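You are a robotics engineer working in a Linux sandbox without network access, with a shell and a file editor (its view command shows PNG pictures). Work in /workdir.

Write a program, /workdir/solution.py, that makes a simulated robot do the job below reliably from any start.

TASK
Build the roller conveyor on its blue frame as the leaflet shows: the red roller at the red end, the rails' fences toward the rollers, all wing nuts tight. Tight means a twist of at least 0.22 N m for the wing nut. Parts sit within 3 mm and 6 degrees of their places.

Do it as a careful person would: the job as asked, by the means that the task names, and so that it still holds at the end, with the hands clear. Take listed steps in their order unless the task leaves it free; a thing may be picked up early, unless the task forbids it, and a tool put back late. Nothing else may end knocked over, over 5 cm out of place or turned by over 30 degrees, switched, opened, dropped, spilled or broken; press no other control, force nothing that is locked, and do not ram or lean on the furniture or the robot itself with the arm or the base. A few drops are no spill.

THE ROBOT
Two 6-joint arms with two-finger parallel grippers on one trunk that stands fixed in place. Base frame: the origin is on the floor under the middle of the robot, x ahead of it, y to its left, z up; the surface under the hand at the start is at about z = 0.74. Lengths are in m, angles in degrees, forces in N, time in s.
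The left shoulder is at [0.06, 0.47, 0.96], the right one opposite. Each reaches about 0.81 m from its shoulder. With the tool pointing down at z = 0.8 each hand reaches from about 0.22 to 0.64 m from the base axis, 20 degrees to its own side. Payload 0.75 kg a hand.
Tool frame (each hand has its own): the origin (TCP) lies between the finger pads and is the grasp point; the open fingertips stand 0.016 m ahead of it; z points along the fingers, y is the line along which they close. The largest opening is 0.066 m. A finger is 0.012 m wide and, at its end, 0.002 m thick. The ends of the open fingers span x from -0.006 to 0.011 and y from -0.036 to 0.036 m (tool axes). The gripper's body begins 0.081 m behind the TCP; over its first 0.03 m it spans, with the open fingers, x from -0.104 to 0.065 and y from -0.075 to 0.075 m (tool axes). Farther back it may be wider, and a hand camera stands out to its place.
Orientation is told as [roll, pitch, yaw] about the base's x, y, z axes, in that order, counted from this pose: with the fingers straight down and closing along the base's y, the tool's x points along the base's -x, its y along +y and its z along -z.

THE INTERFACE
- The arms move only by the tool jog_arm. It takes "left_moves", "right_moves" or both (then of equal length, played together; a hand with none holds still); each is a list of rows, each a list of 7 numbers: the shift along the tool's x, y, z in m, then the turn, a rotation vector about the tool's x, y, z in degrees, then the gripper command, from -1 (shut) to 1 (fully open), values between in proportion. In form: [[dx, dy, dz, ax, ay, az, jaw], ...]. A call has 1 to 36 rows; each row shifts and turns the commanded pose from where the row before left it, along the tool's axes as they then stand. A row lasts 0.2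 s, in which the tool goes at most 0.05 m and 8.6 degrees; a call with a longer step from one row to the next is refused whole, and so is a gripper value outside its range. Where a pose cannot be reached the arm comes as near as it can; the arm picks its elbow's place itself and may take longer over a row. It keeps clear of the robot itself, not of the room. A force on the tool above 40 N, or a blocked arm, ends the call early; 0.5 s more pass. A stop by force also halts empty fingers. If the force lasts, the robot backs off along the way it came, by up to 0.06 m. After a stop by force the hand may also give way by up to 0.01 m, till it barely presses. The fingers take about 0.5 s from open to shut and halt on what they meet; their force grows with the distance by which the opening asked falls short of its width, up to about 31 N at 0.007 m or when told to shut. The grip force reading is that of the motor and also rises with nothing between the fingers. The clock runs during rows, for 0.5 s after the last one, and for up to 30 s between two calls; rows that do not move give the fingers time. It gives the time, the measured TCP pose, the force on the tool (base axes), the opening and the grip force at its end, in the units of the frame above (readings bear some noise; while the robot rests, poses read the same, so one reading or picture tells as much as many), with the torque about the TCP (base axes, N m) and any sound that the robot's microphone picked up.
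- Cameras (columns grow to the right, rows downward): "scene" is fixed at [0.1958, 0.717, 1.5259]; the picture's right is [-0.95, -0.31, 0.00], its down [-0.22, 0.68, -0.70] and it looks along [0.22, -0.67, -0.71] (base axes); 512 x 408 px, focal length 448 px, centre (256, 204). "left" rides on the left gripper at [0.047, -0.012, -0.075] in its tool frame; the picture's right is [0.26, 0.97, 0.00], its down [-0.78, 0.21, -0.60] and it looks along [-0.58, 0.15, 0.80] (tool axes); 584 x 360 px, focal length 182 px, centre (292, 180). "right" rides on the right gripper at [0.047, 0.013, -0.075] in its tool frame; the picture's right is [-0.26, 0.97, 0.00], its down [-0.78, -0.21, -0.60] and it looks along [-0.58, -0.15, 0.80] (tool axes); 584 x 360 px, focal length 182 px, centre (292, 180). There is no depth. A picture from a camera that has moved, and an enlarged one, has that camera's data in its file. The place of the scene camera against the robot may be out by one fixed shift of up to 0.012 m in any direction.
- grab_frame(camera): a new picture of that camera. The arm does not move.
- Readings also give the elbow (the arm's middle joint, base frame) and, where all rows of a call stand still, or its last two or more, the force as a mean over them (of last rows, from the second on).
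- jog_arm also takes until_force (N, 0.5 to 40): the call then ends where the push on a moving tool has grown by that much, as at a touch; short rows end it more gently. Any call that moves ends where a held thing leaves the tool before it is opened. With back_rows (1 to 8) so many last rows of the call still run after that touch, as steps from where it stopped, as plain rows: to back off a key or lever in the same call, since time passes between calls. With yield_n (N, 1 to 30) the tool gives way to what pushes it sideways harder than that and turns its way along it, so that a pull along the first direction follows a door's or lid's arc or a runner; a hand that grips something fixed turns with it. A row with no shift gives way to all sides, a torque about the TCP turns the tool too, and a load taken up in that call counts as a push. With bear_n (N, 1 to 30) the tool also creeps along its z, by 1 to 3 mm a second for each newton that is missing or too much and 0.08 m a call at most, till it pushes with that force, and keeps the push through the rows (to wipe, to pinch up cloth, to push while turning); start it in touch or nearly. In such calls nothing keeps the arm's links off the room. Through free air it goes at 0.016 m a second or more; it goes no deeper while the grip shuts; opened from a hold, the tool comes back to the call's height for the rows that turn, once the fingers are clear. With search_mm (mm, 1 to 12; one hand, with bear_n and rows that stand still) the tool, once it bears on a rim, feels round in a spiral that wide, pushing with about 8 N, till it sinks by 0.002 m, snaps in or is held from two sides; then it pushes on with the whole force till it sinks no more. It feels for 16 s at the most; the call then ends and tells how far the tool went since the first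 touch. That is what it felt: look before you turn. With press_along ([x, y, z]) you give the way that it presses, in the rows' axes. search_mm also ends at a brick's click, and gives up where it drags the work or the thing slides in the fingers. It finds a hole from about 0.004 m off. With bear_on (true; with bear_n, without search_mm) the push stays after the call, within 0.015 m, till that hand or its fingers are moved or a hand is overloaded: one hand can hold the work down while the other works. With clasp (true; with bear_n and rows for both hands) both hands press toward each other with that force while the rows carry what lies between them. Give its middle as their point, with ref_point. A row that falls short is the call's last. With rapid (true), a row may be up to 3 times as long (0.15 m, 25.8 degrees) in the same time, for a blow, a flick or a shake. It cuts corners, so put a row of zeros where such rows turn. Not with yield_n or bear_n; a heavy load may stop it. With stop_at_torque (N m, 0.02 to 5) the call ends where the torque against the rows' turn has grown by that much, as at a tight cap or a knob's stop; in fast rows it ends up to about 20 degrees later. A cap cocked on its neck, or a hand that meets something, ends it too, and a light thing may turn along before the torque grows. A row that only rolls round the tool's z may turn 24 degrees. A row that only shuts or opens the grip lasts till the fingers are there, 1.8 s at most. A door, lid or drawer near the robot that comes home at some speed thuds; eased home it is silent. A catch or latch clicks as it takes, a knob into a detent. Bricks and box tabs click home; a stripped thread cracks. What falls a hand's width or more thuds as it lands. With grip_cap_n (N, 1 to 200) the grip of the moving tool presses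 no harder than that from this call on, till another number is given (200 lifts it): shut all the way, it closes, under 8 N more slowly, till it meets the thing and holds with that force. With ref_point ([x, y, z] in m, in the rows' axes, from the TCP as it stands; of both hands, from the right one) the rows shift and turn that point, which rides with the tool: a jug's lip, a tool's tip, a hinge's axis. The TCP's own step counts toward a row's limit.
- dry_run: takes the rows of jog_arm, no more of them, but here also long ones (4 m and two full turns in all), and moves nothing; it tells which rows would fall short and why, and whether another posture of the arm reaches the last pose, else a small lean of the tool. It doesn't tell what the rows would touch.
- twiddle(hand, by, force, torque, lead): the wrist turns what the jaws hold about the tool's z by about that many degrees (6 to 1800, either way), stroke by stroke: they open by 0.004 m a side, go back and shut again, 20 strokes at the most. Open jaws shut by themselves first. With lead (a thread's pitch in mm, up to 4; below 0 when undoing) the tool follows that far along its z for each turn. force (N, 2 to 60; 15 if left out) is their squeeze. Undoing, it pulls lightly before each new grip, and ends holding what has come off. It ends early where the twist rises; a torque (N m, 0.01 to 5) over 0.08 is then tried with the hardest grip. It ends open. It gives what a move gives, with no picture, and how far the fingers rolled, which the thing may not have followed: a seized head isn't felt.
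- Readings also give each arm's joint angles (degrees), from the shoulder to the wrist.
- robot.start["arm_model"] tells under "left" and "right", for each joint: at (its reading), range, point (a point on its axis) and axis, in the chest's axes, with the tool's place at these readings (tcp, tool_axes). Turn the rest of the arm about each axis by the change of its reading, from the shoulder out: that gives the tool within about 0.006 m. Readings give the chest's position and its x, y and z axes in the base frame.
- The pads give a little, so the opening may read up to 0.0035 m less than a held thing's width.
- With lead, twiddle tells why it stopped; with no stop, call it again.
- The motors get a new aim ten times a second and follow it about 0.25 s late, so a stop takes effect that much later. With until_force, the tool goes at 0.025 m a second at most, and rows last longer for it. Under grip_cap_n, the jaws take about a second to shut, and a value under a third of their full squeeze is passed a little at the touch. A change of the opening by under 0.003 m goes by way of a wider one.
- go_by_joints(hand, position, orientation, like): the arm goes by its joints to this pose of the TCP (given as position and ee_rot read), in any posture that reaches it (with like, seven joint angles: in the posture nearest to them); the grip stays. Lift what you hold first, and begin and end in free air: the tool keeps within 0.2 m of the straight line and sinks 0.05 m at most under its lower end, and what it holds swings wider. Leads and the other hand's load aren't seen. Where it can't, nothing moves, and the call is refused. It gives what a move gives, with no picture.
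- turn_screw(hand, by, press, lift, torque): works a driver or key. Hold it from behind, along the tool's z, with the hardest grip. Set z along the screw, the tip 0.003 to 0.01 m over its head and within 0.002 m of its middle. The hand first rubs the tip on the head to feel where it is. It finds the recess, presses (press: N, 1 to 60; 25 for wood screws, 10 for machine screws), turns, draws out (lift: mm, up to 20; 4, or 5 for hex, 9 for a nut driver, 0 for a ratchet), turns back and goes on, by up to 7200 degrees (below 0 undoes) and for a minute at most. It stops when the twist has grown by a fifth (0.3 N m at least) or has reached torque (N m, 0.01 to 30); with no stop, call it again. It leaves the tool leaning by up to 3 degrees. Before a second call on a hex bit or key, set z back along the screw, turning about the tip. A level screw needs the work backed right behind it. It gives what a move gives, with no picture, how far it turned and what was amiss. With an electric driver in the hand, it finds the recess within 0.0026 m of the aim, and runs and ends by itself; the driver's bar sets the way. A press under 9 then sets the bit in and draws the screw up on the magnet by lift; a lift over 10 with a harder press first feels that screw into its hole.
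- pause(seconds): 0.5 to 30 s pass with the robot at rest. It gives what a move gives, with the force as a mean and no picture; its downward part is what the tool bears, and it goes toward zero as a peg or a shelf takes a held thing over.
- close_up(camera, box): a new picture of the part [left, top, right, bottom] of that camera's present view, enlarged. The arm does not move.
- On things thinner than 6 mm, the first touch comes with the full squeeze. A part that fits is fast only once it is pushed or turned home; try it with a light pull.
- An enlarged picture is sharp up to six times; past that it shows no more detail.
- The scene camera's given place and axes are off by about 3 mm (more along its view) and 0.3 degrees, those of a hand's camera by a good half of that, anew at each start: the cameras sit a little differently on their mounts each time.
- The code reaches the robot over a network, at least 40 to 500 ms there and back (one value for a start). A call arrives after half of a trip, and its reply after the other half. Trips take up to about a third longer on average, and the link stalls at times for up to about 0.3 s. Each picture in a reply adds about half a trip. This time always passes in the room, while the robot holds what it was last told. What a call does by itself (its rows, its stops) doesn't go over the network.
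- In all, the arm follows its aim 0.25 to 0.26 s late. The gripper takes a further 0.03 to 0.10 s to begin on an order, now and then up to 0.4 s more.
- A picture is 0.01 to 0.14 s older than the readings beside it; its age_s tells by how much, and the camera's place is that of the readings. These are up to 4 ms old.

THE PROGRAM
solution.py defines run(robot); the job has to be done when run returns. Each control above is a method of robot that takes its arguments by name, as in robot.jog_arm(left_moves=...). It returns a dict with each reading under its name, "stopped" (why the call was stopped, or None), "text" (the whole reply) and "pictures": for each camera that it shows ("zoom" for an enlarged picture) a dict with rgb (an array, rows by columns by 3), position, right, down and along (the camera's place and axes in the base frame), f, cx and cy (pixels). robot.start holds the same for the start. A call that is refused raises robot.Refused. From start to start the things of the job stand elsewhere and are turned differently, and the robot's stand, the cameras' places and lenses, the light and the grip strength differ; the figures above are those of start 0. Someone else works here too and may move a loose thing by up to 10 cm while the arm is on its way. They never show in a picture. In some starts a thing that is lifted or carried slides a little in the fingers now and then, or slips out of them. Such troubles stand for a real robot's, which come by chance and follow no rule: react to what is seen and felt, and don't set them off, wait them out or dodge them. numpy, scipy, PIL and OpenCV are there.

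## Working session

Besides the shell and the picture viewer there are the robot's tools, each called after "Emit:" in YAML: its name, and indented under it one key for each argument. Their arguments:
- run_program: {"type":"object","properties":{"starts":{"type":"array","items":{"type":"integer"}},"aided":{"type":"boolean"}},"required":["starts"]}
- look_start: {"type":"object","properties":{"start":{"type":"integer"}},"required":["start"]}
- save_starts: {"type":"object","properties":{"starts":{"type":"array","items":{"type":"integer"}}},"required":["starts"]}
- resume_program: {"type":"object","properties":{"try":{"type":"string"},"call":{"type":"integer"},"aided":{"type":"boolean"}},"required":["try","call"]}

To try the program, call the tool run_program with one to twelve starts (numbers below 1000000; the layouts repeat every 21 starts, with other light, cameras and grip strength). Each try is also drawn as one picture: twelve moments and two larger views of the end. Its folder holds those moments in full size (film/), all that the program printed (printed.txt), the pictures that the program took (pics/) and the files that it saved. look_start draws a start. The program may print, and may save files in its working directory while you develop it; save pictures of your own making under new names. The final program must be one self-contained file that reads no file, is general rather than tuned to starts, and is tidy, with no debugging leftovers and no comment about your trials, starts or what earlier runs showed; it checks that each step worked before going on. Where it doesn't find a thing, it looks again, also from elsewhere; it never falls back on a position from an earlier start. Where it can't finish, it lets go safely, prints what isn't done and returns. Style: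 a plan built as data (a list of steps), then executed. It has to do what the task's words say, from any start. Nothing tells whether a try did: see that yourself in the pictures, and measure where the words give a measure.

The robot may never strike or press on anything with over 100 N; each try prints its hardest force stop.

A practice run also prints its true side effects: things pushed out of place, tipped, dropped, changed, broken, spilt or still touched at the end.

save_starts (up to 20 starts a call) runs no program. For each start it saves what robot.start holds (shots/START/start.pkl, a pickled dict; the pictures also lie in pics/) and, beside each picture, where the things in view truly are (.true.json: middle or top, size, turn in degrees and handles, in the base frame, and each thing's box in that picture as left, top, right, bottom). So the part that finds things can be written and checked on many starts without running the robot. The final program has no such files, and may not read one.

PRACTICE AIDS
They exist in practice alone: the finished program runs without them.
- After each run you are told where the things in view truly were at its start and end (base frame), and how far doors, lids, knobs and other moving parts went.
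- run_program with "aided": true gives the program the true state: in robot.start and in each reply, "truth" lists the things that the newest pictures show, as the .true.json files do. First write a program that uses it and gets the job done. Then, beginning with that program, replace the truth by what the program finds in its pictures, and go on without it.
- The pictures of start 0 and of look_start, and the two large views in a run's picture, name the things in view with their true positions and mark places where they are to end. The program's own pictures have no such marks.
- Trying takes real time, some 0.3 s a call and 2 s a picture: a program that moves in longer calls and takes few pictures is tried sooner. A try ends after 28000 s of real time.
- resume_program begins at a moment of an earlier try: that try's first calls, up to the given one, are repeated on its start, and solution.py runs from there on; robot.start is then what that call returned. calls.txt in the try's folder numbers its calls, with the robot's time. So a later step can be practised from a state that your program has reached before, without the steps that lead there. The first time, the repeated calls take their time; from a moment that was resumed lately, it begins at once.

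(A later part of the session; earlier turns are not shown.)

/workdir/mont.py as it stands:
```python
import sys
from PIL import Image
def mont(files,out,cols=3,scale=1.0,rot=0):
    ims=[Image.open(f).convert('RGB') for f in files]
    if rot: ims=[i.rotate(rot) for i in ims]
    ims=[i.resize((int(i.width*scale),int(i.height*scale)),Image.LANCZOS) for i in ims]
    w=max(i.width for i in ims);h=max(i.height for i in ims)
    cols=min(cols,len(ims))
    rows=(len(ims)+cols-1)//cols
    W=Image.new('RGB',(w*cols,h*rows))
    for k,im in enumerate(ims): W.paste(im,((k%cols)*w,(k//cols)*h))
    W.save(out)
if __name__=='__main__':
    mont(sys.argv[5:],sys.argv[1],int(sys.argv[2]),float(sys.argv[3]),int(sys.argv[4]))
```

```bash
cd /workdir; mkdir -p dev; cat > dev/util.py <<'EOF'
import json, numpy as np
from PIL import Image
def loadpic(base):
    base=base[:-4] if base.endswith('.png') else base
    p=json.load(open(base+'.json'))
    p={k:(np.array(v,float) if isinstance(v,list) else v) for k,v in p.items()}
    p['rgb']=np.array(Image.open(base+'.png').convert('RGB'))
    return p
def ray(p,u,v):
    return p['along']+p['right']*(u-p['cx'])/p['f']+p['down']*(v-p['cy'])/p['f']
def hit(p,u,v,z):
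    d=ray(p,u,v);return p['position']+d*(z-p['position'][2])/d[2]
EOF
python3 -c "
import sys;sys.path.insert(0,'dev')
from util import *
np.set_printoptions(precision=4,suppress=True)
p=loadpic('runs/003_start0/pics/007_zoom')
def uv(x,y,c,r): return (x-614*c)/1.2,(y-489*r)/1.2
for n,(x,y) in dict(a=(86,1266),b=(146,1281),c=(492,1380),d=(553,1396)).items(): print(n,hit(p,*uv(x,y,0,2),0.74))
for z in (0.79,0.795,0.8): print(z,[hit(p,*uv(x,y,0,2),z) for x,y in ((62,1160),(124,1174),(482,1270),(545,1286))])
p=loadpic('runs/003_start0/pics/008_zoom')
for n,(x,y) in dict(a=(718,1163),b=(1058,1244)).items(): print(n,hit(p,*uv(x,y,1,2),0.74))
p=loadpic('runs/003_start0/pics/006_zoom')
for x,y in ((1712,606),(1596,890),(1762,632),(1684,936)): print(hit(p,*uv(x,y,2,1),0.743))
p=loadpic('runs/003_start0/pics/001_zoom')
print('leaflet',hit(p,*uv(443,234,0,0),0.74))
p=loadpic('runs/003_start0/pics/010_zoom')
print('leaflet',hit(p,*uv(97,1533,0,3),0.74))
"
```

```text
a [0.5988 0.2351 0.74  ]
b [0.5757 0.2343 0.74  ]
c [0.4446 0.2347 0.74  ]
d [0.4225 0.2342 0.74  ]
0.79 [array([0.6021, 0.2282, 0.79  ]), array([0.5791, 0.227 , 0.79  ]), array([0.4481, 0.2262, 0.79  ]), array([0.426 , 0.2257, 0.79  ])]
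0.795 [array([0.5993, 0.2315, 0.795 ]), array([0.5765, 0.2303, 0.795 ]), array([0.4464, 0.2295, 0.795 ]), array([0.4244, 0.2291, 0.795 ])]
0.8 [array([0.5966, 0.2348, 0.8   ]), array([0.5739, 0.2336, 0.8   ]), array([0.4447, 0.2329, 0.8   ]), array([0.4229, 0.2324, 0.8   ])]
a [ 0.5751 -0.0658  0.74  ]
b [ 0.4233 -0.0638  0.74  ]
[ 0.391  -0.0914  0.743 ]
[0.3889 0.2063 0.743 ]
[ 0.3438 -0.0745  0.743 ]
[0.3211 0.2227 0.743 ]
leaflet [ 0.6474 -0.15    0.74  ]
leaflet [0.653  0.2763 0.74  ]
```

```bash
cd /workdir; cat > dev/basic.py <<'EOF'
import time, numpy as np, os, pickle
from scipy.spatial.transform import Rotation as Rot
np.set_printoptions(precision=4,suppress=True,linewidth=200)
R0=np.diag([-1.,1,-1])
def pose(r,h):
    T=np.eye(4);T[:3,:3]=Rot.from_euler('xyz',r[h+'_ee_rot'],degrees=True).as_matrix()@R0;T[:3,3]=r[h+'_position'];return T
def mk(p,e):
    T=np.eye(4);T[:3,:3]=Rot.from_euler('xyz',e,degrees=True).as_matrix()@R0;T[:3,3]=p;return T
def rows(A,B,jaw,step=0.04,ang=8):
    rv=Rot.from_matrix(A[:3,:3].T@B[:3,:3]).as_rotvec()
    d=B[:3,3]-A[:3,3]
    n=int(max(1,np.ceil(np.linalg.norm(d)/step),np.ceil(np.degrees(np.linalg.norm(rv))/ang)))
    out=[]
    for i in range(n):
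        R=A[:3,:3]@Rot.from_rotvec(rv*i/n).as_matrix()
        out.append([*(R.T@d/n).tolist(),*np.degrees(rv/n).tolist(),jaw])
    return out
def campose(p):
    T=np.eye(4);T[:3,:3]=np.c_[p['right'],p['down'],p['along']];T[:3,3]=p['position'];return T
class B:
    def __init__(s,robot):
        s.robot=robot;s.cmd={h:pose(robot.start,h) for h in('left','right')};s.last=robot.start;s.log=[]
        s.cam={h:np.linalg.inv(s.cmd[h])@campose(robot.start['pictures'][h]) for h in s.cmd}
        s.scene=robot.start['pictures']['scene'];s.jaw={h:1 for h in s.cmd}
    def go(s,h,p,e,jaw=None,**kw):
        if jaw is not None:s.jaw[h]=jaw
        T=mk(p,e);rw=rows(s.cmd[h],T,s.jaw[h])+[[0,0,0,0,0,0,s.jaw[h]]]*2
        for i in range(0,len(rw),36): s.last=s.robot.jog_arm(**{h+'_moves':rw[i:i+36]},**kw)
        s.cmd[h]=T
        if s.last['stopped']:print('STOP',s.last['stopped'])
        return s.last
    def rec(s,tag,cam,p,r):
        s.log.append(dict(tag=tag,cam=cam,pic=p,read={k:v for k,v in s.last.items() if k not in('pictures','truth')},truth=r.get('truth')));return p
    def pic(s,cam,tag=''):
        r=s.robot.grab_frame(camera=cam);return s.rec(tag,cam,r['pictures'][cam],r)
    def zoom(s,cam,P,k,tag=''):
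        if cam=='scene':T=campose(s.scene);f,cx,cy=s.scene['f'],256,204
        else:T=pose(s.last,cam)@s.cam[cam];f,cx,cy=182.3,292,180
        q=T[:3,:3].T@(np.array(P)-T[:3,3]);u,v=q[:2]/q[2]*f+[cx,cy]
        w,h=cx/k,cy/k;u=np.clip(u,w,2*cx-w);v=np.clip(v,h,2*cy-h)
        r=s.robot.close_up(camera=cam,box=[float(u-w),float(v-h),float(u+w),float(v+h)]);return s.rec(tag,cam,r['pictures']['zoom'],r)
    def save(s):pickle.dump(s.log,open('log.pkl','wb'))
EOF
cat > solution.py <<'EOF'
import sys;sys.path.insert(0,'/workdir/dev')
from basic import *
def run(robot):
    b=B(robot)
    b.go('left',[0.30,0.42,1.0],[0,0,0])
    b.go('right',[0.3,-0.35,1.0],[0,0,0])
    b.pic('scene')
    for P in ([0.51,-0.06,0.78],[0.51,0.07,0.78],[0.51,0.2,0.78]): b.zoom('scene',P,4.5)
    b.zoom('scene',[0.51,0.07,0.78],2.7)
    N=[0.44,-0.027,0.785]
    def shot(p,e,tg,k=3):
        r=b.go('right',p,e);print(p,e,r['right_position'],r['right_ee_rot'],r['right_joint angles'])
        b.pic('right')
        for t in tg:b.zoom('right',t,k)
    shot([0.40,0.0,0.90],[0,0,0],[N,[0.58,0.04,0.785]])
    shot([0.41,-0.027,0.825],[0,0,0],[N,[0.434,-0.076,0.8]])
    shot([0.40,-0.027,0.815],[0,-30,0],[N,[0.434,-0.076,0.8]])
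    shot([0.44,-0.027,0.84],[0,0,0],[N])
    shot([0.44,-0.027,0.84],[0,0,90],[N])
    shot([0.44,0.04,0.83],[0,0,90],[[0.44,0.04,0.785]])
    shot([0.58,0.04,0.84],[0,0,90],[[0.58,0.04,0.785]])
    shot([0.58,0.17,0.84],[0,0,90],[[0.58,0.17,0.785]])
    b.go('right',[0.5,0.0,0.88],[0,0,90])
    shot([0.434,-0.076,0.85],[0,0,45],[[0.434,-0.076,0.805]])
    # bush at (0.351,-0.254) yaw 166
    Bs=[0.351,-0.254,0.756]
    b.go('right',[0.351,-0.254,0.86],[0,0,0])
    shot([0.351,-0.254,0.80],[0,0,-14],[Bs],4)
    shot([0.351,-0.254,0.80],[0,25,-14],[Bs],4)
    shot([0.351,-0.254,0.80],[0,0,30],[Bs],4)
    shot([0.345,-0.28,0.79],[0,0,76],[Bs],4)
    shot([0.345,-0.28,0.79],[0,-30,76],[Bs],4)
    Nt=[0.417,-0.184,0.75]
    b.go('right',[0.38,-0.22,0.83],[0,0,50])
    shot([0.417,-0.184,0.80],[0,0,18],[Nt],4)
    shot([0.417,-0.184,0.80],[0,20,18],[Nt],4)
    shot([0.417,-0.184,0.80],[0,0,60],[Nt],4)
    shot([0.417,-0.184,0.80],[0,0,108],[Nt],4)
    shot([0.425,-0.21,0.795],[0,-30,108],[Nt],4)
    b.go('right',[0.42,-0.1,0.9],[0,0,90])
    b.zoom('scene',[0.42,-0.1,0.94],4)
    b.go('right',[0.42,-0.1,0.9],[0,0,0],jaw=-1)
    b.pic('right');b.zoom('right',[0.42,-0.1,0.9],3)
    b.zoom('scene',[0.42,-0.1,0.94],4)
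    b.go('left',[0.42,0.1,0.90],[0,-50,-90])
    b.pic('left');b.zoom('left',[0.42,-0.1,0.92],4)
    b.go('right',[0.42,-0.1,0.9],[0,0,90],jaw=-0.5)
    b.pic('left');b.zoom('left',[0.42,-0.1,0.92],4)
    b.pic('right');b.zoom('right',[0.42,-0.1,0.9],3)
    print(b.last['right_opening'])
    b.save()
EOF
```

```text
(no output)
```

Emit:
run_program:
  starts: [0]
  aided: true

```text
start 0: the program ran to its end; ended at 59 s after 84 calls; force stops 0; side effects: none; picture: runs/005_start0/film.png
truly, at the start (base frame, m): saddle bush middle [0.43, -0.294, 0.754], turned 36.0 degrees; saddle bush middle [0.534, -0.198, 0.754], turned 50.0 degrees; saddle bush middle [0.479, -0.209, 0.754], turned 124.0 degrees; saddle bush middle [0.305, -0.125, 0.754], turned -143.0 degrees; saddle bush middle [0.518, -0.123, 0.754], turned -145.0 degrees; saddle bush middle [0.577, -0.262, 0.754], turned 82.0 degrees; saddle bush middle [0.351, -0.254, 0.754], turned 166.0 degrees; saddle bush middle [0.588, -0.139, 0.754], turned -17.0 degrees; steel roller middle [0.365, 0.336, 0.775], turned 6.0 degrees; steel roller middle [0.58, 0.359, 0.775], turned 6.0 degrees; steel roller middle [0.509, 0.351, 0.775], turned 6.0 degrees; brake roller middle [0.437, 0.343, 0.775], turned 6.0 degrees; guide rail middle [0.391, 0.053, 0.755], turned -90.0 degrees; guide rail middle [0.333, 0.07, 0.755], turned -86.0 degrees; wing nut middle [0.417, -0.184, 0.75], turned -162.0 degrees; wing nut middle [0.499, -0.278, 0.75], turned 4.0 degrees
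truly, at the end (base frame, m): saddle bush middle [0.43, -0.294, 0.754], turned 36.0 degrees; saddle bush middle [0.534, -0.198, 0.754], turned 50.0 degrees; saddle bush middle [0.479, -0.209, 0.754], turned 124.0 degrees; saddle bush middle [0.305, -0.125, 0.754], turned -143.0 degrees; saddle bush middle [0.518, -0.123, 0.754], turned -145.0 degrees; saddle bush middle [0.577, -0.262, 0.754], turned 82.0 degrees; saddle bush middle [0.351, -0.254, 0.754], turned 166.0 degrees; saddle bush middle [0.588, -0.139, 0.754], turned -17.0 degrees; steel roller middle [0.365, 0.336, 0.775], turned 6.0 degrees; steel roller middle [0.58, 0.359, 0.775], turned 6.0 degrees; steel roller middle [0.509, 0.351, 0.775], turned 6.0 degrees; brake roller middle [0.437, 0.343, 0.775], turned 6.0 degrees; guide rail middle [0.391, 0.053, 0.755], turned -90.0 degrees; guide rail middle [0.333, 0.07, 0.755], turned -86.0 degrees; wing nut middle [0.417, -0.184, 0.75], turned -162.0 degrees; wing nut middle [0.499, -0.278, 0.75], turned 4.0 degrees
[0.4, 0.0, 0.9] [0, 0, 0] [0.4019, -0.0002, 0.9001] [-0.2, 0.1, 0.0] [54.0, 56.3, 0.0, 29.2, -0.1, 94.7, 54.0]
[0.41, -0.027, 0.825] [0, 0, 0] [0.4082, -0.0264, 0.8131] [-1.0, 0.7, -0.1] [51.9, 54.0, 0.0, 50.6, -0.1, 76.7, 52.0]
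[0.4, -0.027, 0.815] [0, -30, 0] [0.4003, -0.0286, 0.8052] [-1.3, -29.4, 0.5] [61.4, 43.8, 0.0, 77.6, -34.9, 50.2, 82.0]
[0.44, -0.027, 0.84] [0, 0, 0] [0.4408, -0.0284, 0.841] [-0.4, 0.0, -0.2] [49.3, 57.8, 0.0, 37.8, -0.2, 84.8, 49.5]
[0.44, -0.027, 0.84] [0, 0, 90] [0.4415, -0.0267, 0.8388] [0.0, 0.1, 89.5] [49.3, 58.3, 0.0, 37.1, -0.1, 84.8, -40.3]
[0.44, 0.04, 0.83] [0, 0, 90] [0.4411, -0.007, 0.8373] [0.1, 0.3, 90.0] [50.5, 69.8, 0.0, 14.6, -0.1, 96.0, -39.5]
[0.58, 0.04, 0.84] [0, 0, 90] [0.4413, -0.0068, 0.8373] [0.1, 0.2, 90.0] [50.5, 70.3, 0.0, 13.7, -0.1, 96.4, -39.5]
[0.58, 0.17, 0.84] [0, 0, 90] [0.4413, -0.0067, 0.8373] [0.1, 0.2, 90.0] [50.6, 70.3, 0.0, 13.6, -0.1, 96.4, -39.5]
[0.434, -0.076, 0.85] [0, 0, 45] [0.2943, -0.2498, 0.8439] [0.2, 0.0, 45.7] [43.1, 8.3, 0.0, 124.7, 0.2, 47.1, -2.8]
[0.351, -0.254, 0.8] [0, 0, -14] [0.2158, -0.4272, 0.7971] [1.3, -0.9, -13.9] [14.5, -7.0, 0.0, 160.5, 1.8, 25.1, 26.7]
[0.351, -0.254, 0.8] [0, 25, -14] [0.2108, -0.4259, 0.7953] [1.2, 24.9, -13.5] [5.0, 8.7, 0.0, 146.0, 11.7, 49.4, 9.2]
[0.351, -0.254, 0.8] [0, 0, 30] [0.2141, -0.4263, 0.7944] [3.0, 8.0, 14.3] [12.4, -0.8, 0.0, 154.5, 4.8, 34.5, -5.9]
[0.345, -0.28, 0.79] [0, 0, 76] [0.2136, -0.4266, 0.7945] [3.0, 8.0, 14.3] [12.4, -1.0, 0.0, 154.7, 4.8, 34.5, -5.9]
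[0.345, -0.28, 0.79] [0, -30, 76] [0.2134, -0.4268, 0.7946] [3.0, 8.0, 14.4] [12.4, -1.0, 0.0, 154.7, 4.8, 34.5, -6.0]
[0.417, -0.184, 0.8] [0, 0, 18] [0.3107, -0.4437, 0.7331] [-32.2, 22.2, -48.3] [7.5, 39.2, 0.0, 112.9, -2.1, 66.3, 50.8]
[0.417, -0.184, 0.8] [0, 20, 18] [0.3123, -0.4441, 0.7325] [-38.6, 37.9, -61.7] [0.0, 47.7, 0.0, 103.3, 7.5, 80.7, 43.2]
[0.417, -0.184, 0.8] [0, 0, 60] [0.3118, -0.445, 0.7279] [-8.9, 37.9, -3.8] [7.3, 40.4, 0.0, 112.2, -2.2, 66.2, 9.6]
[0.417, -0.184, 0.8] [0, 0, 108] [0.3117, -0.4453, 0.7282] [25.6, 30.2, 54.3] [7.3, 40.4, 0.0, 112.2, -2.3, 66.2, -38.4]
[0.425, -0.21, 0.795] [0, -30, 108] [0.296, -0.4624, 0.739] [22.4, 2.3, 42.5] [-8.4, 26.3, 0.0, 132.2, 18.3, 42.1, -66.4]
0.016
```

```bash
cd /workdir/runs/005_start0/pics; ls *.png | tr '\n' ' '; python3 /workdir/mont.py /tmp/a.png 3 1.1 0 $(ls *.png | sed -n 9,21p)
```

```text
000_left.png 000_right.png 000_scene.png 003_scene.png 004_zoom.png 005_zoom.png 006_zoom.png 007_zoom.png 009_right.png 010_zoom.png 011_zoom.png 014_right.png 015_zoom.png 016_zoom.png 018_right.png 019_zoom.png 020_zoom.png 022_right.png 023_zoom.png 026_right.png 027_zoom.png 029_right.png 030_zoom.png 032_right.png 033_zoom.png 035_right.png 036_zoom.png 040_right.png 041_zoom.png 045_right.png 046_zoom.png 048_right.png 049_zoom.png 051_right.png 052_zoom.png 054_right.png 055_zoom.png 058_right.png 059_zoom.png 062_right.png 063_zoom.png 066_right.png 067_zoom.png 069_right.png 070_zoom.png 072_right.png 073_zoom.png 076_right.png 077_zoom.png 079_zoom.png 082_right.png 083_zoom.png 084_zoom.png 086_left.png 087_zoom.png 090_left.png 091_zoom.png 092_right.png 093_zoom.png 
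```

View /tmp/a.png

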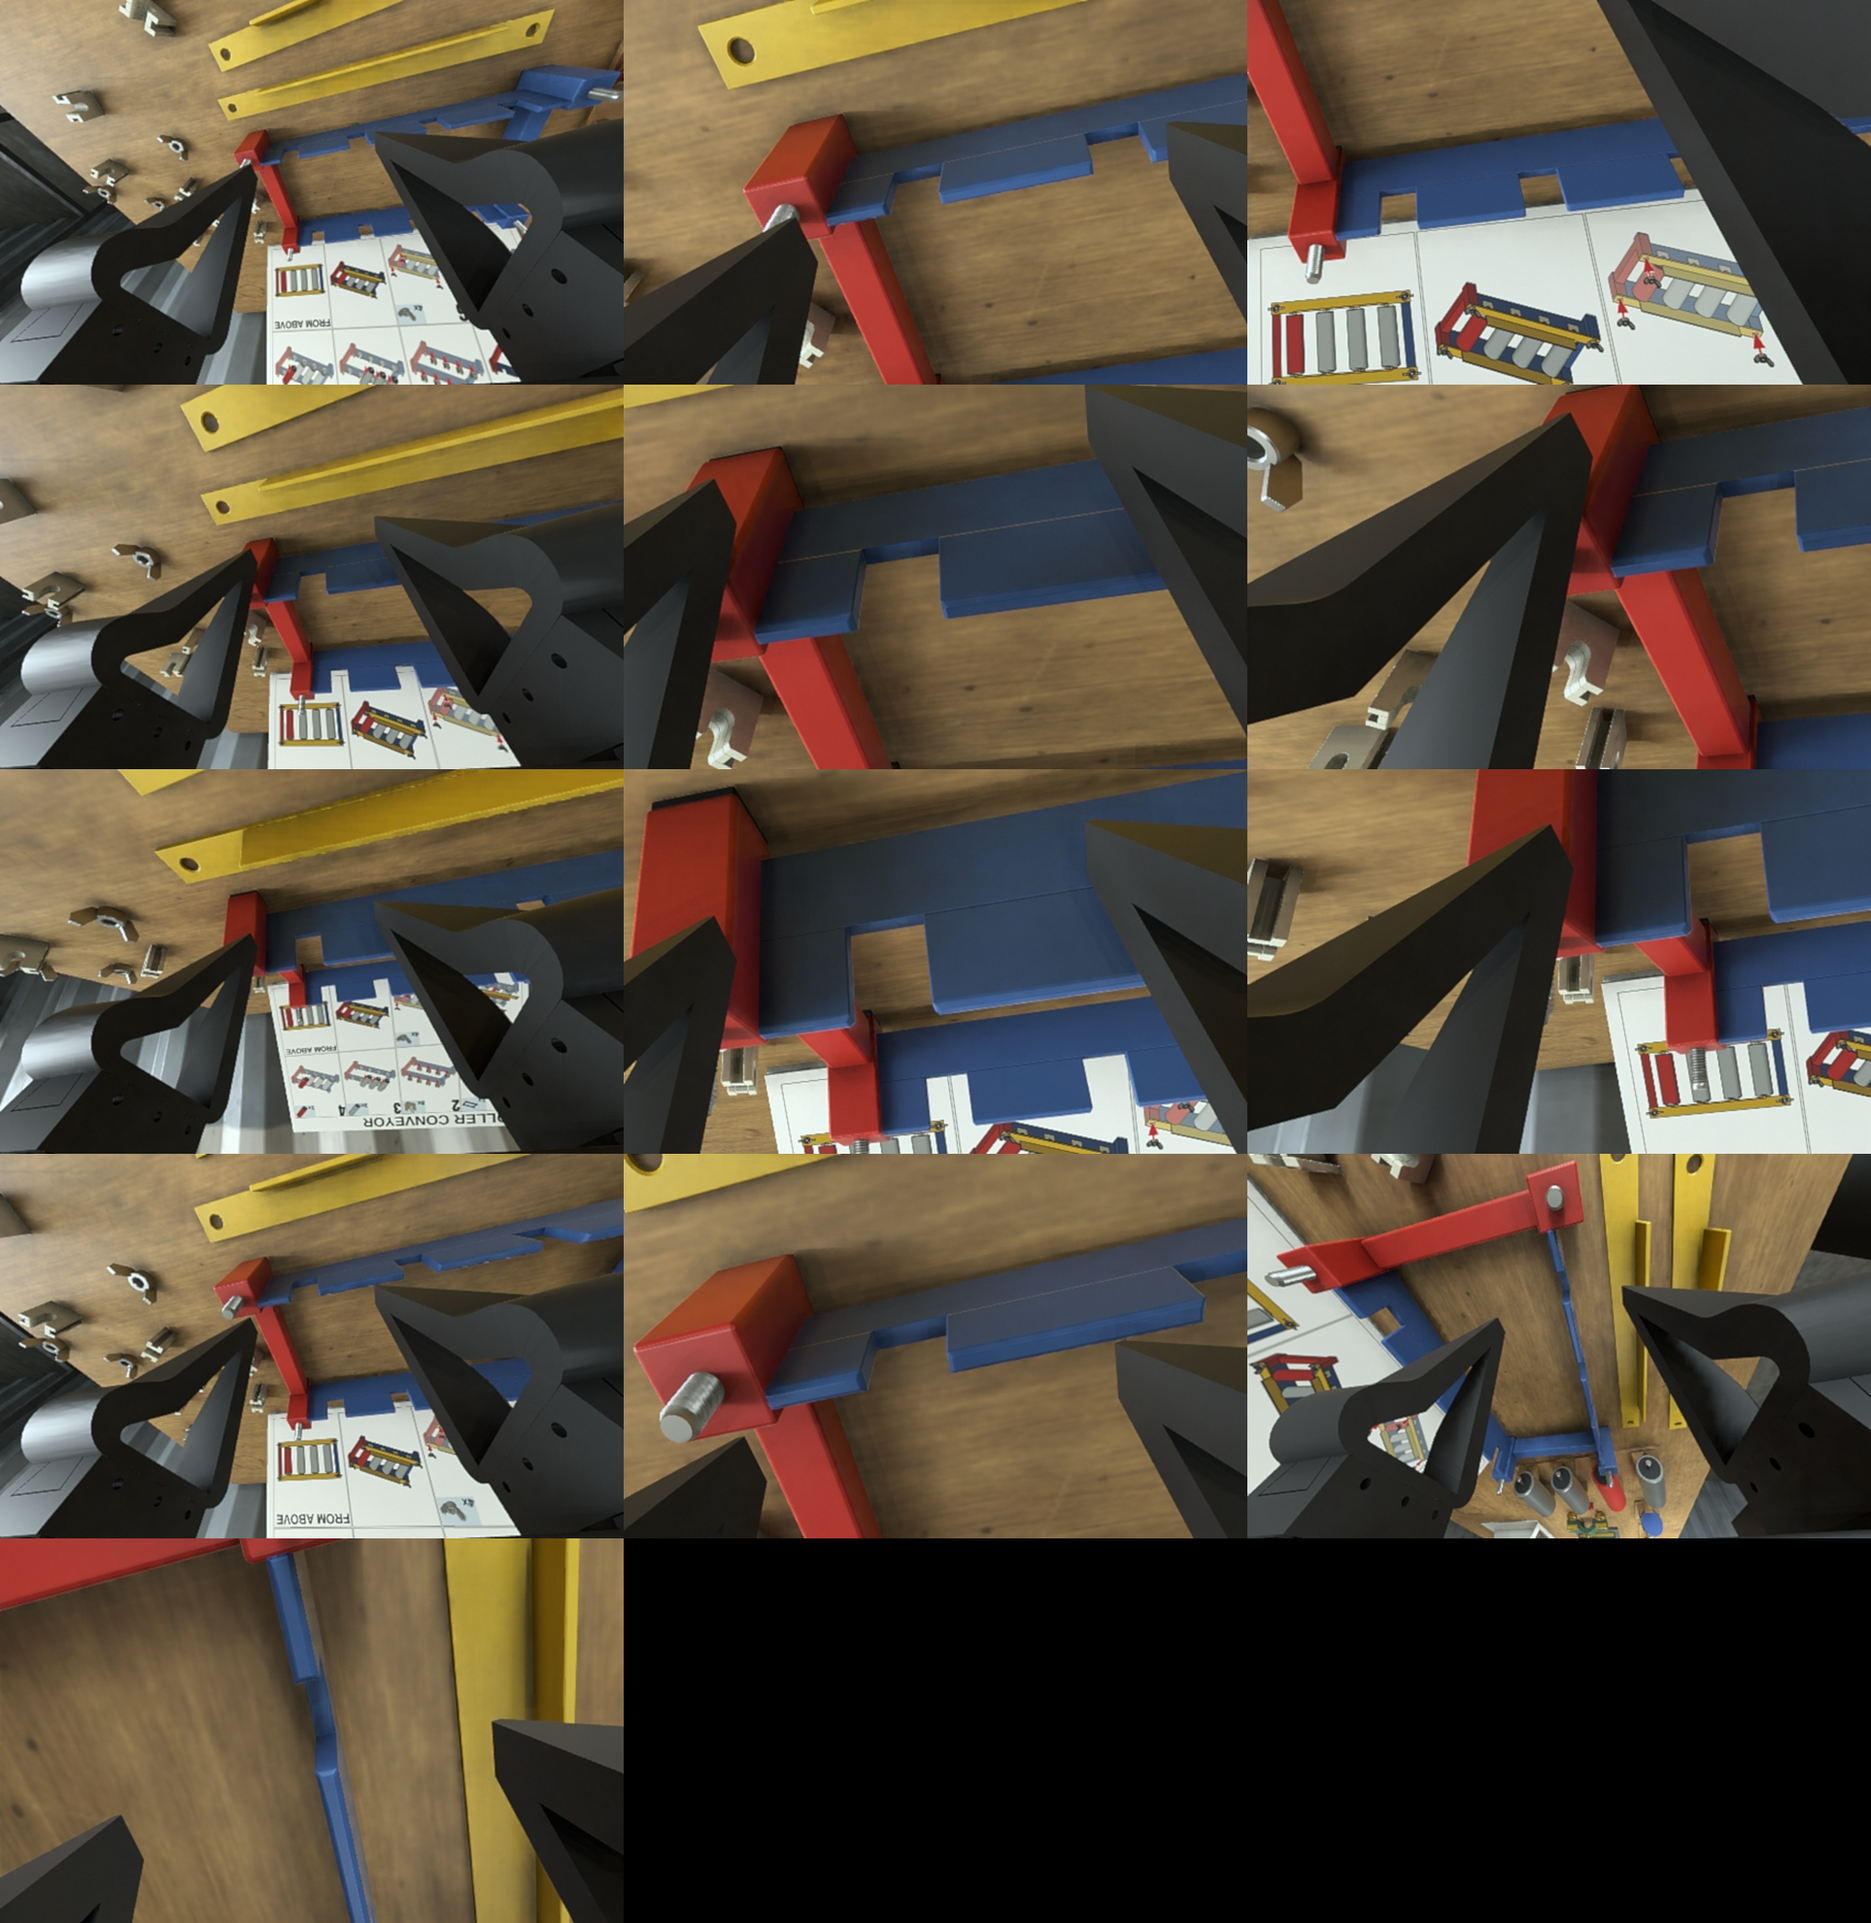

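```bash
cd /workdir; cat > dev/findframe0.py <<'EOF'
import sys,pickle,json,numpy as np,cv2
np.set_printoptions(precision=3,suppress=True,linewidth=200)
from scipy.optimize import minimize
def proj(p,P):
    d=P-p['position'];z=d@p['along'];return d@p['right']/z*p['f']+p['cx'],d@p['down']/z*p['f']+p['cy']
blue=[[sx*0.07,y,z] for sx in(-1,1) for y in np.linspace(-.13,.13,14) for z in(.018,.03)]+[[x,.149,.02] for x in np.linspace(-.06,.06,9)]+[[sx*.076,.149,z] for sx in(-1,1) for z in(.01,.03,.05)]
red=[[x,-.149,.02] for x in np.linspace(-.06,.06,9)]+[[sx*.076,-.149,z] for sx in(-1,1) for z in(.01,.03,.05)]
out={}
for s in range(20):
    p=pickle.load(open(f'shots/{s}/start.pkl','rb'))['pictures']['scene']
    I=p['rgb'].astype(np.float32)
    mb=((I[...,2]-I[...,0])>0.3*I[...,2]+5).astype(np.float32);mr=((I[...,0]-I[...,1])>0.55*I[...,0]+5).astype(np.float32)
    def score(X,sig):
        t=0
        for pts,m in((blue,mb),(red,mr)):
            m=cv2.GaussianBlur(m,(0,0),sig);q=np.array(pts);c,sn=np.cos(X[:,2:3]),np.sin(X[:,2:3])
            P=np.stack([X[:,:1]+c*q[:,0]-sn*q[:,1],X[:,1:2]+sn*q[:,0]+c*q[:,1],0.74+q[:,2]+0*c],-1)
            u,v=proj(p,P);t=t+m[np.clip(v.astype(int),0,407),np.clip(u.astype(int),0,511)].sum(1)
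        return t
    X=np.stack(np.meshgrid(np.arange(.35,.7,.008),np.arange(-.25,.25,.008),np.radians(np.arange(-30,31,3))),-1).reshape(-1,3)
    x=X[score(X,2).argmax()]
    X=x+np.stack(np.meshgrid(np.arange(-.01,.01,.001),np.arange(-.01,.01,.001),np.radians(np.arange(-4,4,.3))),-1).reshape(-1,3)
    sc=score(X,1.5);x=X[sc.argmax()];out[s]=x
    c,sn=np.cos(x[2]),np.sin(x[2])
    def W(a,b):return np.array([x[0]+c*a-sn*b,x[1]+sn*a+c*b])
    def D(P):
        l,r=np.hypot(P[0]-.06,P[1]-.47),np.hypot(P[0]-.06,P[1]+.47);return ('L%.0f'%(l*1e3) if l<r else 'R%.0f'%(r*1e3))
    T={}
    for cam in ('scene','left','right'):
        for t in json.load(open(f'shots/{s}/pics/000_{cam}.true.json'))['things']:T[(t['name'],tuple(t['centre']))]=t
    print(s,x[:2],round(np.degrees(x[2]),1),int(sc.max()),'studs',*[D(W(a,b)) for a in(-.076,.076) for b in(-.149,.149)],'| notch',*[D(W(a,b)) for a in(-.07,.07) for b in(-.1,-.033,.033,.1)],'| far parts',*[t['name'][0]+D(t['centre']) for t in T.values() if int(D(t['centre'])[1:])>590])
pickle.dump(out,open('dev/frames0.pkl','wb'))
EOF
python3 dev/findframe0.py
```

```text
0 [0.514 0.081] 0.5 47 studs R552 L447 R667 L580 | notch R592 L571 L524 L480 R692 L673 L633 L597 | far parts sR623
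1 [0.522 0.076] 0.5 32 studs R554 L456 R670 L590 | notch R594 L580 L533 L490 R695 L682 L642 L607 | far parts sR632 sR657 sR693
2 [0.51  0.078] -0.4 27 studs R547 L447 R659 L581 | notch R587 L570 L523 L479 R686 L672 L632 L597 | far parts sR736
3 [0.518 0.068] 0.8 41 studs R546 L457 R663 L589 | notch R585 L584 L536 L491 R688 L684 L643 L607 | far parts sR611 sR702
4 [0.525 0.085] 0.2 54 studs R562 L455 R677 L590 | notch R603 L575 L529 L487 R703 L679 L640 L606 | far parts sR600
5 [ 0.533 -0.029] 2.0 26 studs R496 L527 R628 L645 | notch R529 R573 L617 L566 R645 R682 L713 L670 | far parts
6 [ 0.504 -0.046] 0.8 43 studs R460 L519 R591 L634 | notch R495 R541 R589 L559 R609 R647 R688 L660 | far parts sR649 sR594 sR624
7 [ 0.511 -0.025] -5.2 25 studs R472 L516 R589 L646 | notch R512 R564 L596 L551 R614 R658 L703 L665 | far parts sR616 sR700 sR625 sR661
8 [0.477 0.151] -3.4 30 studs L570 L387 R673 L531 | notch L537 L490 L449 L413 L640 L602 L568 L541 | far parts sR624 sR652 sL623
9 [ 0.51  -0.038] 1.4 43 studs R471 L517 R601 L633 | notch R505 R550 R599 L557 R620 R657 R698 L658 | far parts sR665
10 [ 0.515 -0.037] -0.1 37 studs R473 L521 R602 L641 | notch R509 R555 R605 L560 R621 R660 R702 L664 | far parts sR694
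11 [0.509 0.057] 0.2 30 studs R531 L457 R647 L587 | notch R571 L586 L537 L491 R673 L684 L643 L606 | far parts sR644 sL725 sR644
12 [ 0.572 -0.033] 0.2 36 studs R523 L561 R655 L686 | notch R556 R599 R645 L598 R673 R709 L748 L707 | far parts sR621 sR626 sL648
13 [ 0.519 -0.049] -1.0 38 studs R468 L534 R597 L653 | notch R504 R550 R599 L572 R617 R655 R697 L677 | far parts sR635 sR686
14 [ 0.504 -0.034] -1.0 31 studs R465 L512 R591 L633 | notch R502 R550 L601 L551 R612 R652 R695 L656 | far parts sR680 sR634 sR621
15 [ 0.517 -0.021] 0.5 45 studs R486 L511 R613 L632 | notch R521 R568 L600 L550 R633 R672 L698 L655 | far parts sR670
16 [0.533 0.129] 0.5 41 studs R600 L440 R711 L580 | notch L598 L550 L507 L469 L700 L659 L624 L593 | far parts sR594 sR658 sR614
17 [0.517 0.114] 0.5 26 studs R579 L433 R689 L570 | notch L599 L549 L504 L464 L697 L655 L618 L585 | far parts sR668 sR612
18 [0.509 0.076] 0.2 40 studs R545 L446 R659 L579 | notch R585 L571 L523 L480 R685 L672 L632 L596 | far parts
19 [0.583 0.018] 0.8 44 studs R562 L539 R691 L669 | notch R597 R642 L617 L573 R710 R748 L725 L688 | far parts sR621 sL592
```

```bash
cd /workdir; cat > dev/kin.py <<'EOF'
import numpy as np
from scipy.spatial.transform import Rotation as Rot
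def rx(a):c,s=np.cos(a),np.sin(a);return np.array([[1,0,0],[0,c,-s],[0,s,c]])
def ry(a):c,s=np.cos(a),np.sin(a);return np.array([[c,0,s],[0,1,0],[-s,0,c]])
def rz(a):c,s=np.cos(a),np.sin(a);return np.array([[c,-s,0],[s,c,0],[0,0,1]])
def fk(q,side,L=0.2):
    # q: six joints (rad) with the right arm's signs
    R=rz(q[0])@ry(q[1]);p=np.array([0.06,0.47*side,0.96])+R@[0.06,0,0.3]
    R=R@ry(q[2]);p=p+R@[0,0,0.3]
    R=R@rz(q[3])@ry(q[4])@rz(q[5]);p=p+R@[0,0,L]
    T=np.eye(4);T[:3,:3]=R;T[:3,3]=p;return T
def joints(r,h):
    q=np.radians(np.delete(r[h+'_joint angles'],2))
    return q*([-1,1,1,-1,1,-1] if h=='left' else 1)
if __name__=='__main__':
    import pickle
    from basic import *
    log=pickle.load(open('/workdir/runs/005_start0/log.pkl','rb'))
    seen=set()
    for e in log[::4]:
        for h,sd in(('left',1),('right',-1)):
            k=tuple(np.round(e['read'][h+'_position'],2))
            if k in seen: continue
            seen.add(k)
            T=pose(e['read'],h);F=fk(joints(e['read'],h),sd)
            print(h,(np.linalg.inv(F)@T)[:3,3]*1e3,Rot.from_matrix(F[:3,:3].T@T[:3,:3]).as_rotvec(degrees=True))
EOF
cd dev; python3 kin.py; cd ..; cat > solution.py <<'EOF'
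import sys;sys.path.insert(0,'/workdir/dev')
from basic import *
def run(robot):
    b=B(robot)
    def show(h,r): print(r['stopped'],r[h+'_position'],r[h+'_ee_rot'],r[h+'_ft_force'],r[h+'_opening'],r[h+'_finger_force'])
    def shot(p,e,tg,k=3,h='right',full=True):
        r=b.go(h,p,e);print(p,e,r[h+'_position'],r[h+'_ee_rot'])
        if full:b.pic(h)
        for t in tg:b.zoom(h,t,k)
    b.go('left',[0.30,0.42,1.0],[0,0,0])
    Bs=[0.351,-0.254,0.756]
    b.go('right',[0.351,-0.254,0.86],[0,0,0])
    shot([0.351,-0.254,0.80],[0,0,-14],[Bs],3.5)
    shot([0.351,-0.254,0.80],[0,25,-14],[Bs],3.5)
    shot([0.335,-0.25,0.795],[0,-30,-14],[Bs],3.5)
    shot([0.351,-0.254,0.80],[0,0,30],[Bs],3.5)
    shot([0.345,-0.27,0.795],[0,0,76],[Bs],3.5)
    shot([0.355,-0.275,0.795],[0,-30,76],[Bs],3.5)
    Nt=[0.417,-0.184,0.75]
    b.go('right',[0.38,-0.22,0.83],[0,0,50])
    shot([0.417,-0.184,0.795],[0,0,18],[Nt],3.5)
    shot([0.417,-0.184,0.795],[0,20,18],[Nt],3.5)
    shot([0.417,-0.184,0.795],[0,0,60],[Nt],3.5)
    shot([0.417,-0.184,0.795],[0,0,108],[Nt],3.5)
    shot([0.425,-0.21,0.795],[0,-30,108],[Nt],3.5)
    b.go('right',[0.3,-0.1,0.9],[0,0,0],jaw=-1)
    b.pic('right');b.zoom('right',[0.3,-0.1,0.9],3)
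    b.go('left',[0.3,0.05,0.90],[0,-50,-90])
    b.pic('left');b.zoom('left',[0.3,-0.1,0.92],3.5)
    b.go('right',[0.3,-0.1,0.9],[0,0,90],jaw=-0.5)
    b.pic('left');b.zoom('left',[0.3,-0.1,0.92],3.5)
    b.pic('right');b.zoom('right',[0.3,-0.1,0.9],3)
    b.go('right',[0.3,-0.3,0.95],[0,0,0],jaw=1)
    b.go('left',[0.444,0.15,0.87],[0,0,-90])
    b.zoom('scene',[0.51,-0.06,0.78],4.5)
    show('left',b.go('left',[0.444,0.15,0.785],[0,0,-90],jaw=0.2))
    b.pic('left')
    show('left',b.go('left',[0.444,0.15,0.785],[0,0,-90],jaw=-1))
    for k in range(1,7):
        show('left',b.go('left',[0.444-0.005*k,0.15+0.004*k,0.785],[0,0,-90],jaw=-1))
        if b.last['stopped']:break
    b.zoom('scene',[0.51,-0.06,0.78],4.5)
    b.pic('left')
    robot.jog_arm(left_moves=[[0,0,0,0,0,0,1]]*3+[[0,0,-0.02,0,0,0,1]]*5)
    b.zoom('scene',[0.51,-0.06,0.78],4.5)
    b.save()
EOF
```

```text
left [ 0.3262 -0.0478  0.0172] [-0.0863 -0.0581 -0.0313]
right [ 0.3393 -0.1456 -0.4277] [ 0.0611 -0.0322  0.0342]
right [-0.0689  0.1604 -0.8786] [-0.0843 -0.0237  0.0177]
right [ 0.0303  0.0245 -0.9015] [-0.0312 -0.0415  0.0433]
right [-0.2114  0.0748 -0.4389] [ 0.0531 -0.117   0.1093]
right [-0.7251  0.3816 -1.2995] [ 0.0777 -0.1719 -0.0106]
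right [ 0.1941  0.1893 -0.3014] [-0.0491 -0.0931  0.0636]
right [ 0.1232 -0.0034 -0.2414] [ 0.0019 -0.1022  0.0427]
right [ 0.2024 -0.0586 -0.2007] [-0.017  -0.0124  0.057 ]
right [ 0.3758 -0.3519 -0.0427] [ 0.0492 -0.0731  0.0623]
right [ 0.2571  0.2958 -0.3973] [ 0.016  -0.0882  0.0965]
right [-0.0948 -0.3678 -0.2268] [-0.0569 -0.0933  0.0798]
left [-0.4189 -0.482  -0.6428] [ 0.0237 -0.1046 -0.0418]
```

Emit:
run_program:
  starts: [0]
  aided: true

```text
start 0: the program ran to its end; ended at 59 s after 63 calls; force stops 0; side effects: none; picture: runs/006_start0/film.png
truly, at the start (base frame, m): saddle bush middle [0.43, -0.294, 0.754], turned 36.0 degrees; saddle bush middle [0.534, -0.198, 0.754], turned 50.0 degrees; saddle bush middle [0.479, -0.209, 0.754], turned 124.0 degrees; saddle bush middle [0.305, -0.125, 0.754], turned -143.0 degrees; saddle bush middle [0.518, -0.123, 0.754], turned -145.0 degrees; saddle bush middle [0.577, -0.262, 0.754], turned 82.0 degrees; saddle bush middle [0.351, -0.254, 0.754], turned 166.0 degrees; saddle bush middle [0.588, -0.139, 0.754], turned -17.0 degrees; steel roller middle [0.365, 0.336, 0.775], turned 6.0 degrees; steel roller middle [0.58, 0.359, 0.775], turned 6.0 degrees; steel roller middle [0.509, 0.351, 0.775], turned 6.0 degrees; brake roller middle [0.437, 0.343, 0.775], turned 6.0 degrees; guide rail middle [0.391, 0.053, 0.755], turned -90.0 degrees; guide rail middle [0.333, 0.07, 0.755], turned -86.0 degrees; wing nut middle [0.417, -0.184, 0.75], turned -162.0 degrees; wing nut middle [0.499, -0.278, 0.75], turned 4.0 degrees
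truly, at the end (base frame, m): saddle bush middle [0.43, -0.294, 0.754], turned 36.0 degrees; saddle bush middle [0.534, -0.198, 0.754], turned 50.0 degrees; saddle bush middle [0.479, -0.209, 0.754], turned 124.0 degrees; saddle bush middle [0.305, -0.125, 0.754], turned -143.0 degrees; saddle bush middle [0.518, -0.123, 0.754], turned -145.0 degrees; saddle bush middle [0.577, -0.262, 0.754], turned 82.0 degrees; saddle bush middle [0.351, -0.254, 0.754], turned 166.0 degrees; saddle bush middle [0.588, -0.139, 0.754], turned -17.0 degrees; steel roller middle [0.365, 0.336, 0.775], turned 6.0 degrees; steel roller middle [0.58, 0.359, 0.775], turned 6.0 degrees; steel roller middle [0.509, 0.351, 0.775], turned 6.0 degrees; brake roller middle [0.437, 0.343, 0.775], turned 6.0 degrees; guide rail middle [0.391, 0.053, 0.755], turned -90.0 degrees; guide rail middle [0.333, 0.07, 0.755], turned -86.0 degrees; wing nut middle [0.499, -0.278, 0.75], turned 4.0 degrees; wing nut middle [0.46, -0.344, 0.75], turned 32.0 degrees
[0.351, -0.254, 0.8] [0, 0, -14] [0.3527, -0.2502, 0.8044] [0.8, -0.3, -13.9]
[0.351, -0.254, 0.8] [0, 25, -14] [0.3489, -0.2525, 0.8022] [0.2, 24.8, -14.1]
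[0.335, -0.25, 0.795] [0, -30, -14] [0.3389, -0.2467, 0.7987] [1.1, -30.2, -14.7]
[0.351, -0.254, 0.8] [0, 0, 30] [0.3486, -0.2536, 0.8023] [0.4, -0.3, 29.9]
[0.345, -0.27, 0.795] [0, 0, 76] [0.3463, -0.2676, 0.794] [0.0, 0.0, 75.7]
[0.355, -0.275, 0.795] [0, -30, 76] [0.3568, -0.2708, 0.798] [-0.1, -30.5, 76.1]
[0.417, -0.184, 0.795] [0, 0, 18] [0.4174, -0.1858, 0.7982] [0.1, 0.1, 18.3]
[0.417, -0.184, 0.795] [0, 20, 18] [0.4153, -0.183, 0.7975] [0.1, 20.1, 18.1]
[0.417, -0.184, 0.795] [0, 0, 60] [0.4179, -0.1854, 0.7895] [0.6, 0.5, 59.4]
[0.417, -0.184, 0.795] [0, 0, 108] [0.4167, -0.1856, 0.7898] [0.8, 0.3, 107.4]
[0.425, -0.21, 0.795] [0, -30, 108] [0.4273, -0.207, 0.7978] [-0.1, -30.1, 107.9]
None [0.4453, 0.1456, 0.7916] [0.1, -0.6, -90.1] [1.7, -1.1, 2.9] 0.04 0.1
None [0.4411, 0.1449, 0.79] [-0.4, -0.2, -90.9] [-2.5, 1.9, 6.1] 0.0053 31.0
None [0.4408, 0.1452, 0.7899] [0.6, -0.9, -91.1] [8.3, -7.9, 3.7] 0.0053 31.3
None [0.4398, 0.1455, 0.7899] [1.4, -1.6, -91.1] [14.7, -13.9, 0.0] 0.0053 31.7
None [0.4346, 0.1488, 0.7899] [1.2, -1.7, -91.0] [15.1, -14.2, -0.1] 0.0052 31.0
None [0.43, 0.1521, 0.7899] [1.2, -1.8, -90.9] [15.1, -14.0, -0.5] 0.0055 31.1
None [0.4246, 0.1563, 0.7899] [1.1, -1.9, -90.9] [15.1, -14.2, 0.4] 0.0055 30.3
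None [0.4197, 0.1604, 0.7899] [1.1, -1.9, -90.7] [14.1, -14.0, -0.5] 0.0054 31.1
```

```bash
cd /workdir/runs/006_start0/pics; python3 /workdir/mont.py /tmp/a.png 3 1 0 $(ls *.png | tail -13 | sed -n '2p;4p;6p;8,13p')
```

```text
(no output)
```

View /tmp/a.png

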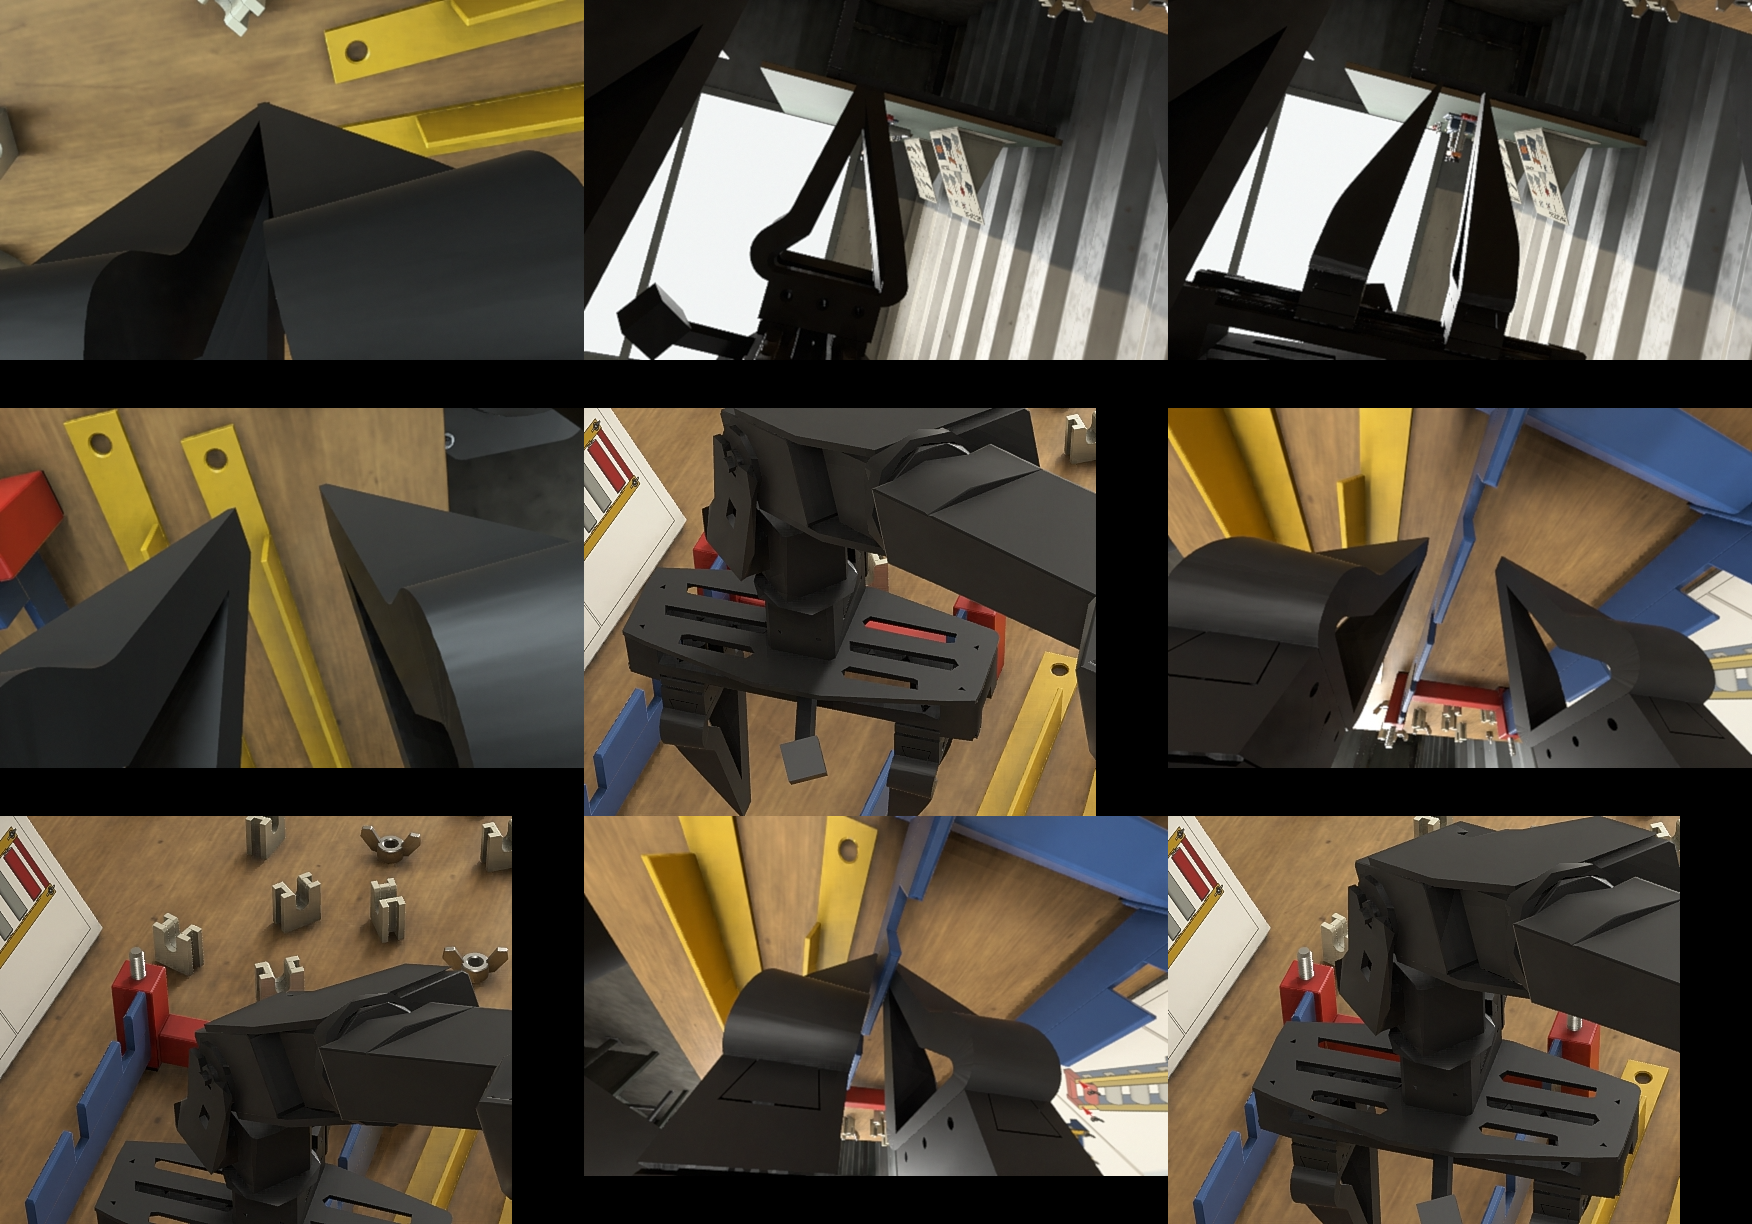

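```bash
cd /workdir/runs/006_start0/pics; python3 /workdir/mont.py /tmp/a.png 3 1.1 180 $(ls *zoom.png | head -11)
```

```text
(no output)
```

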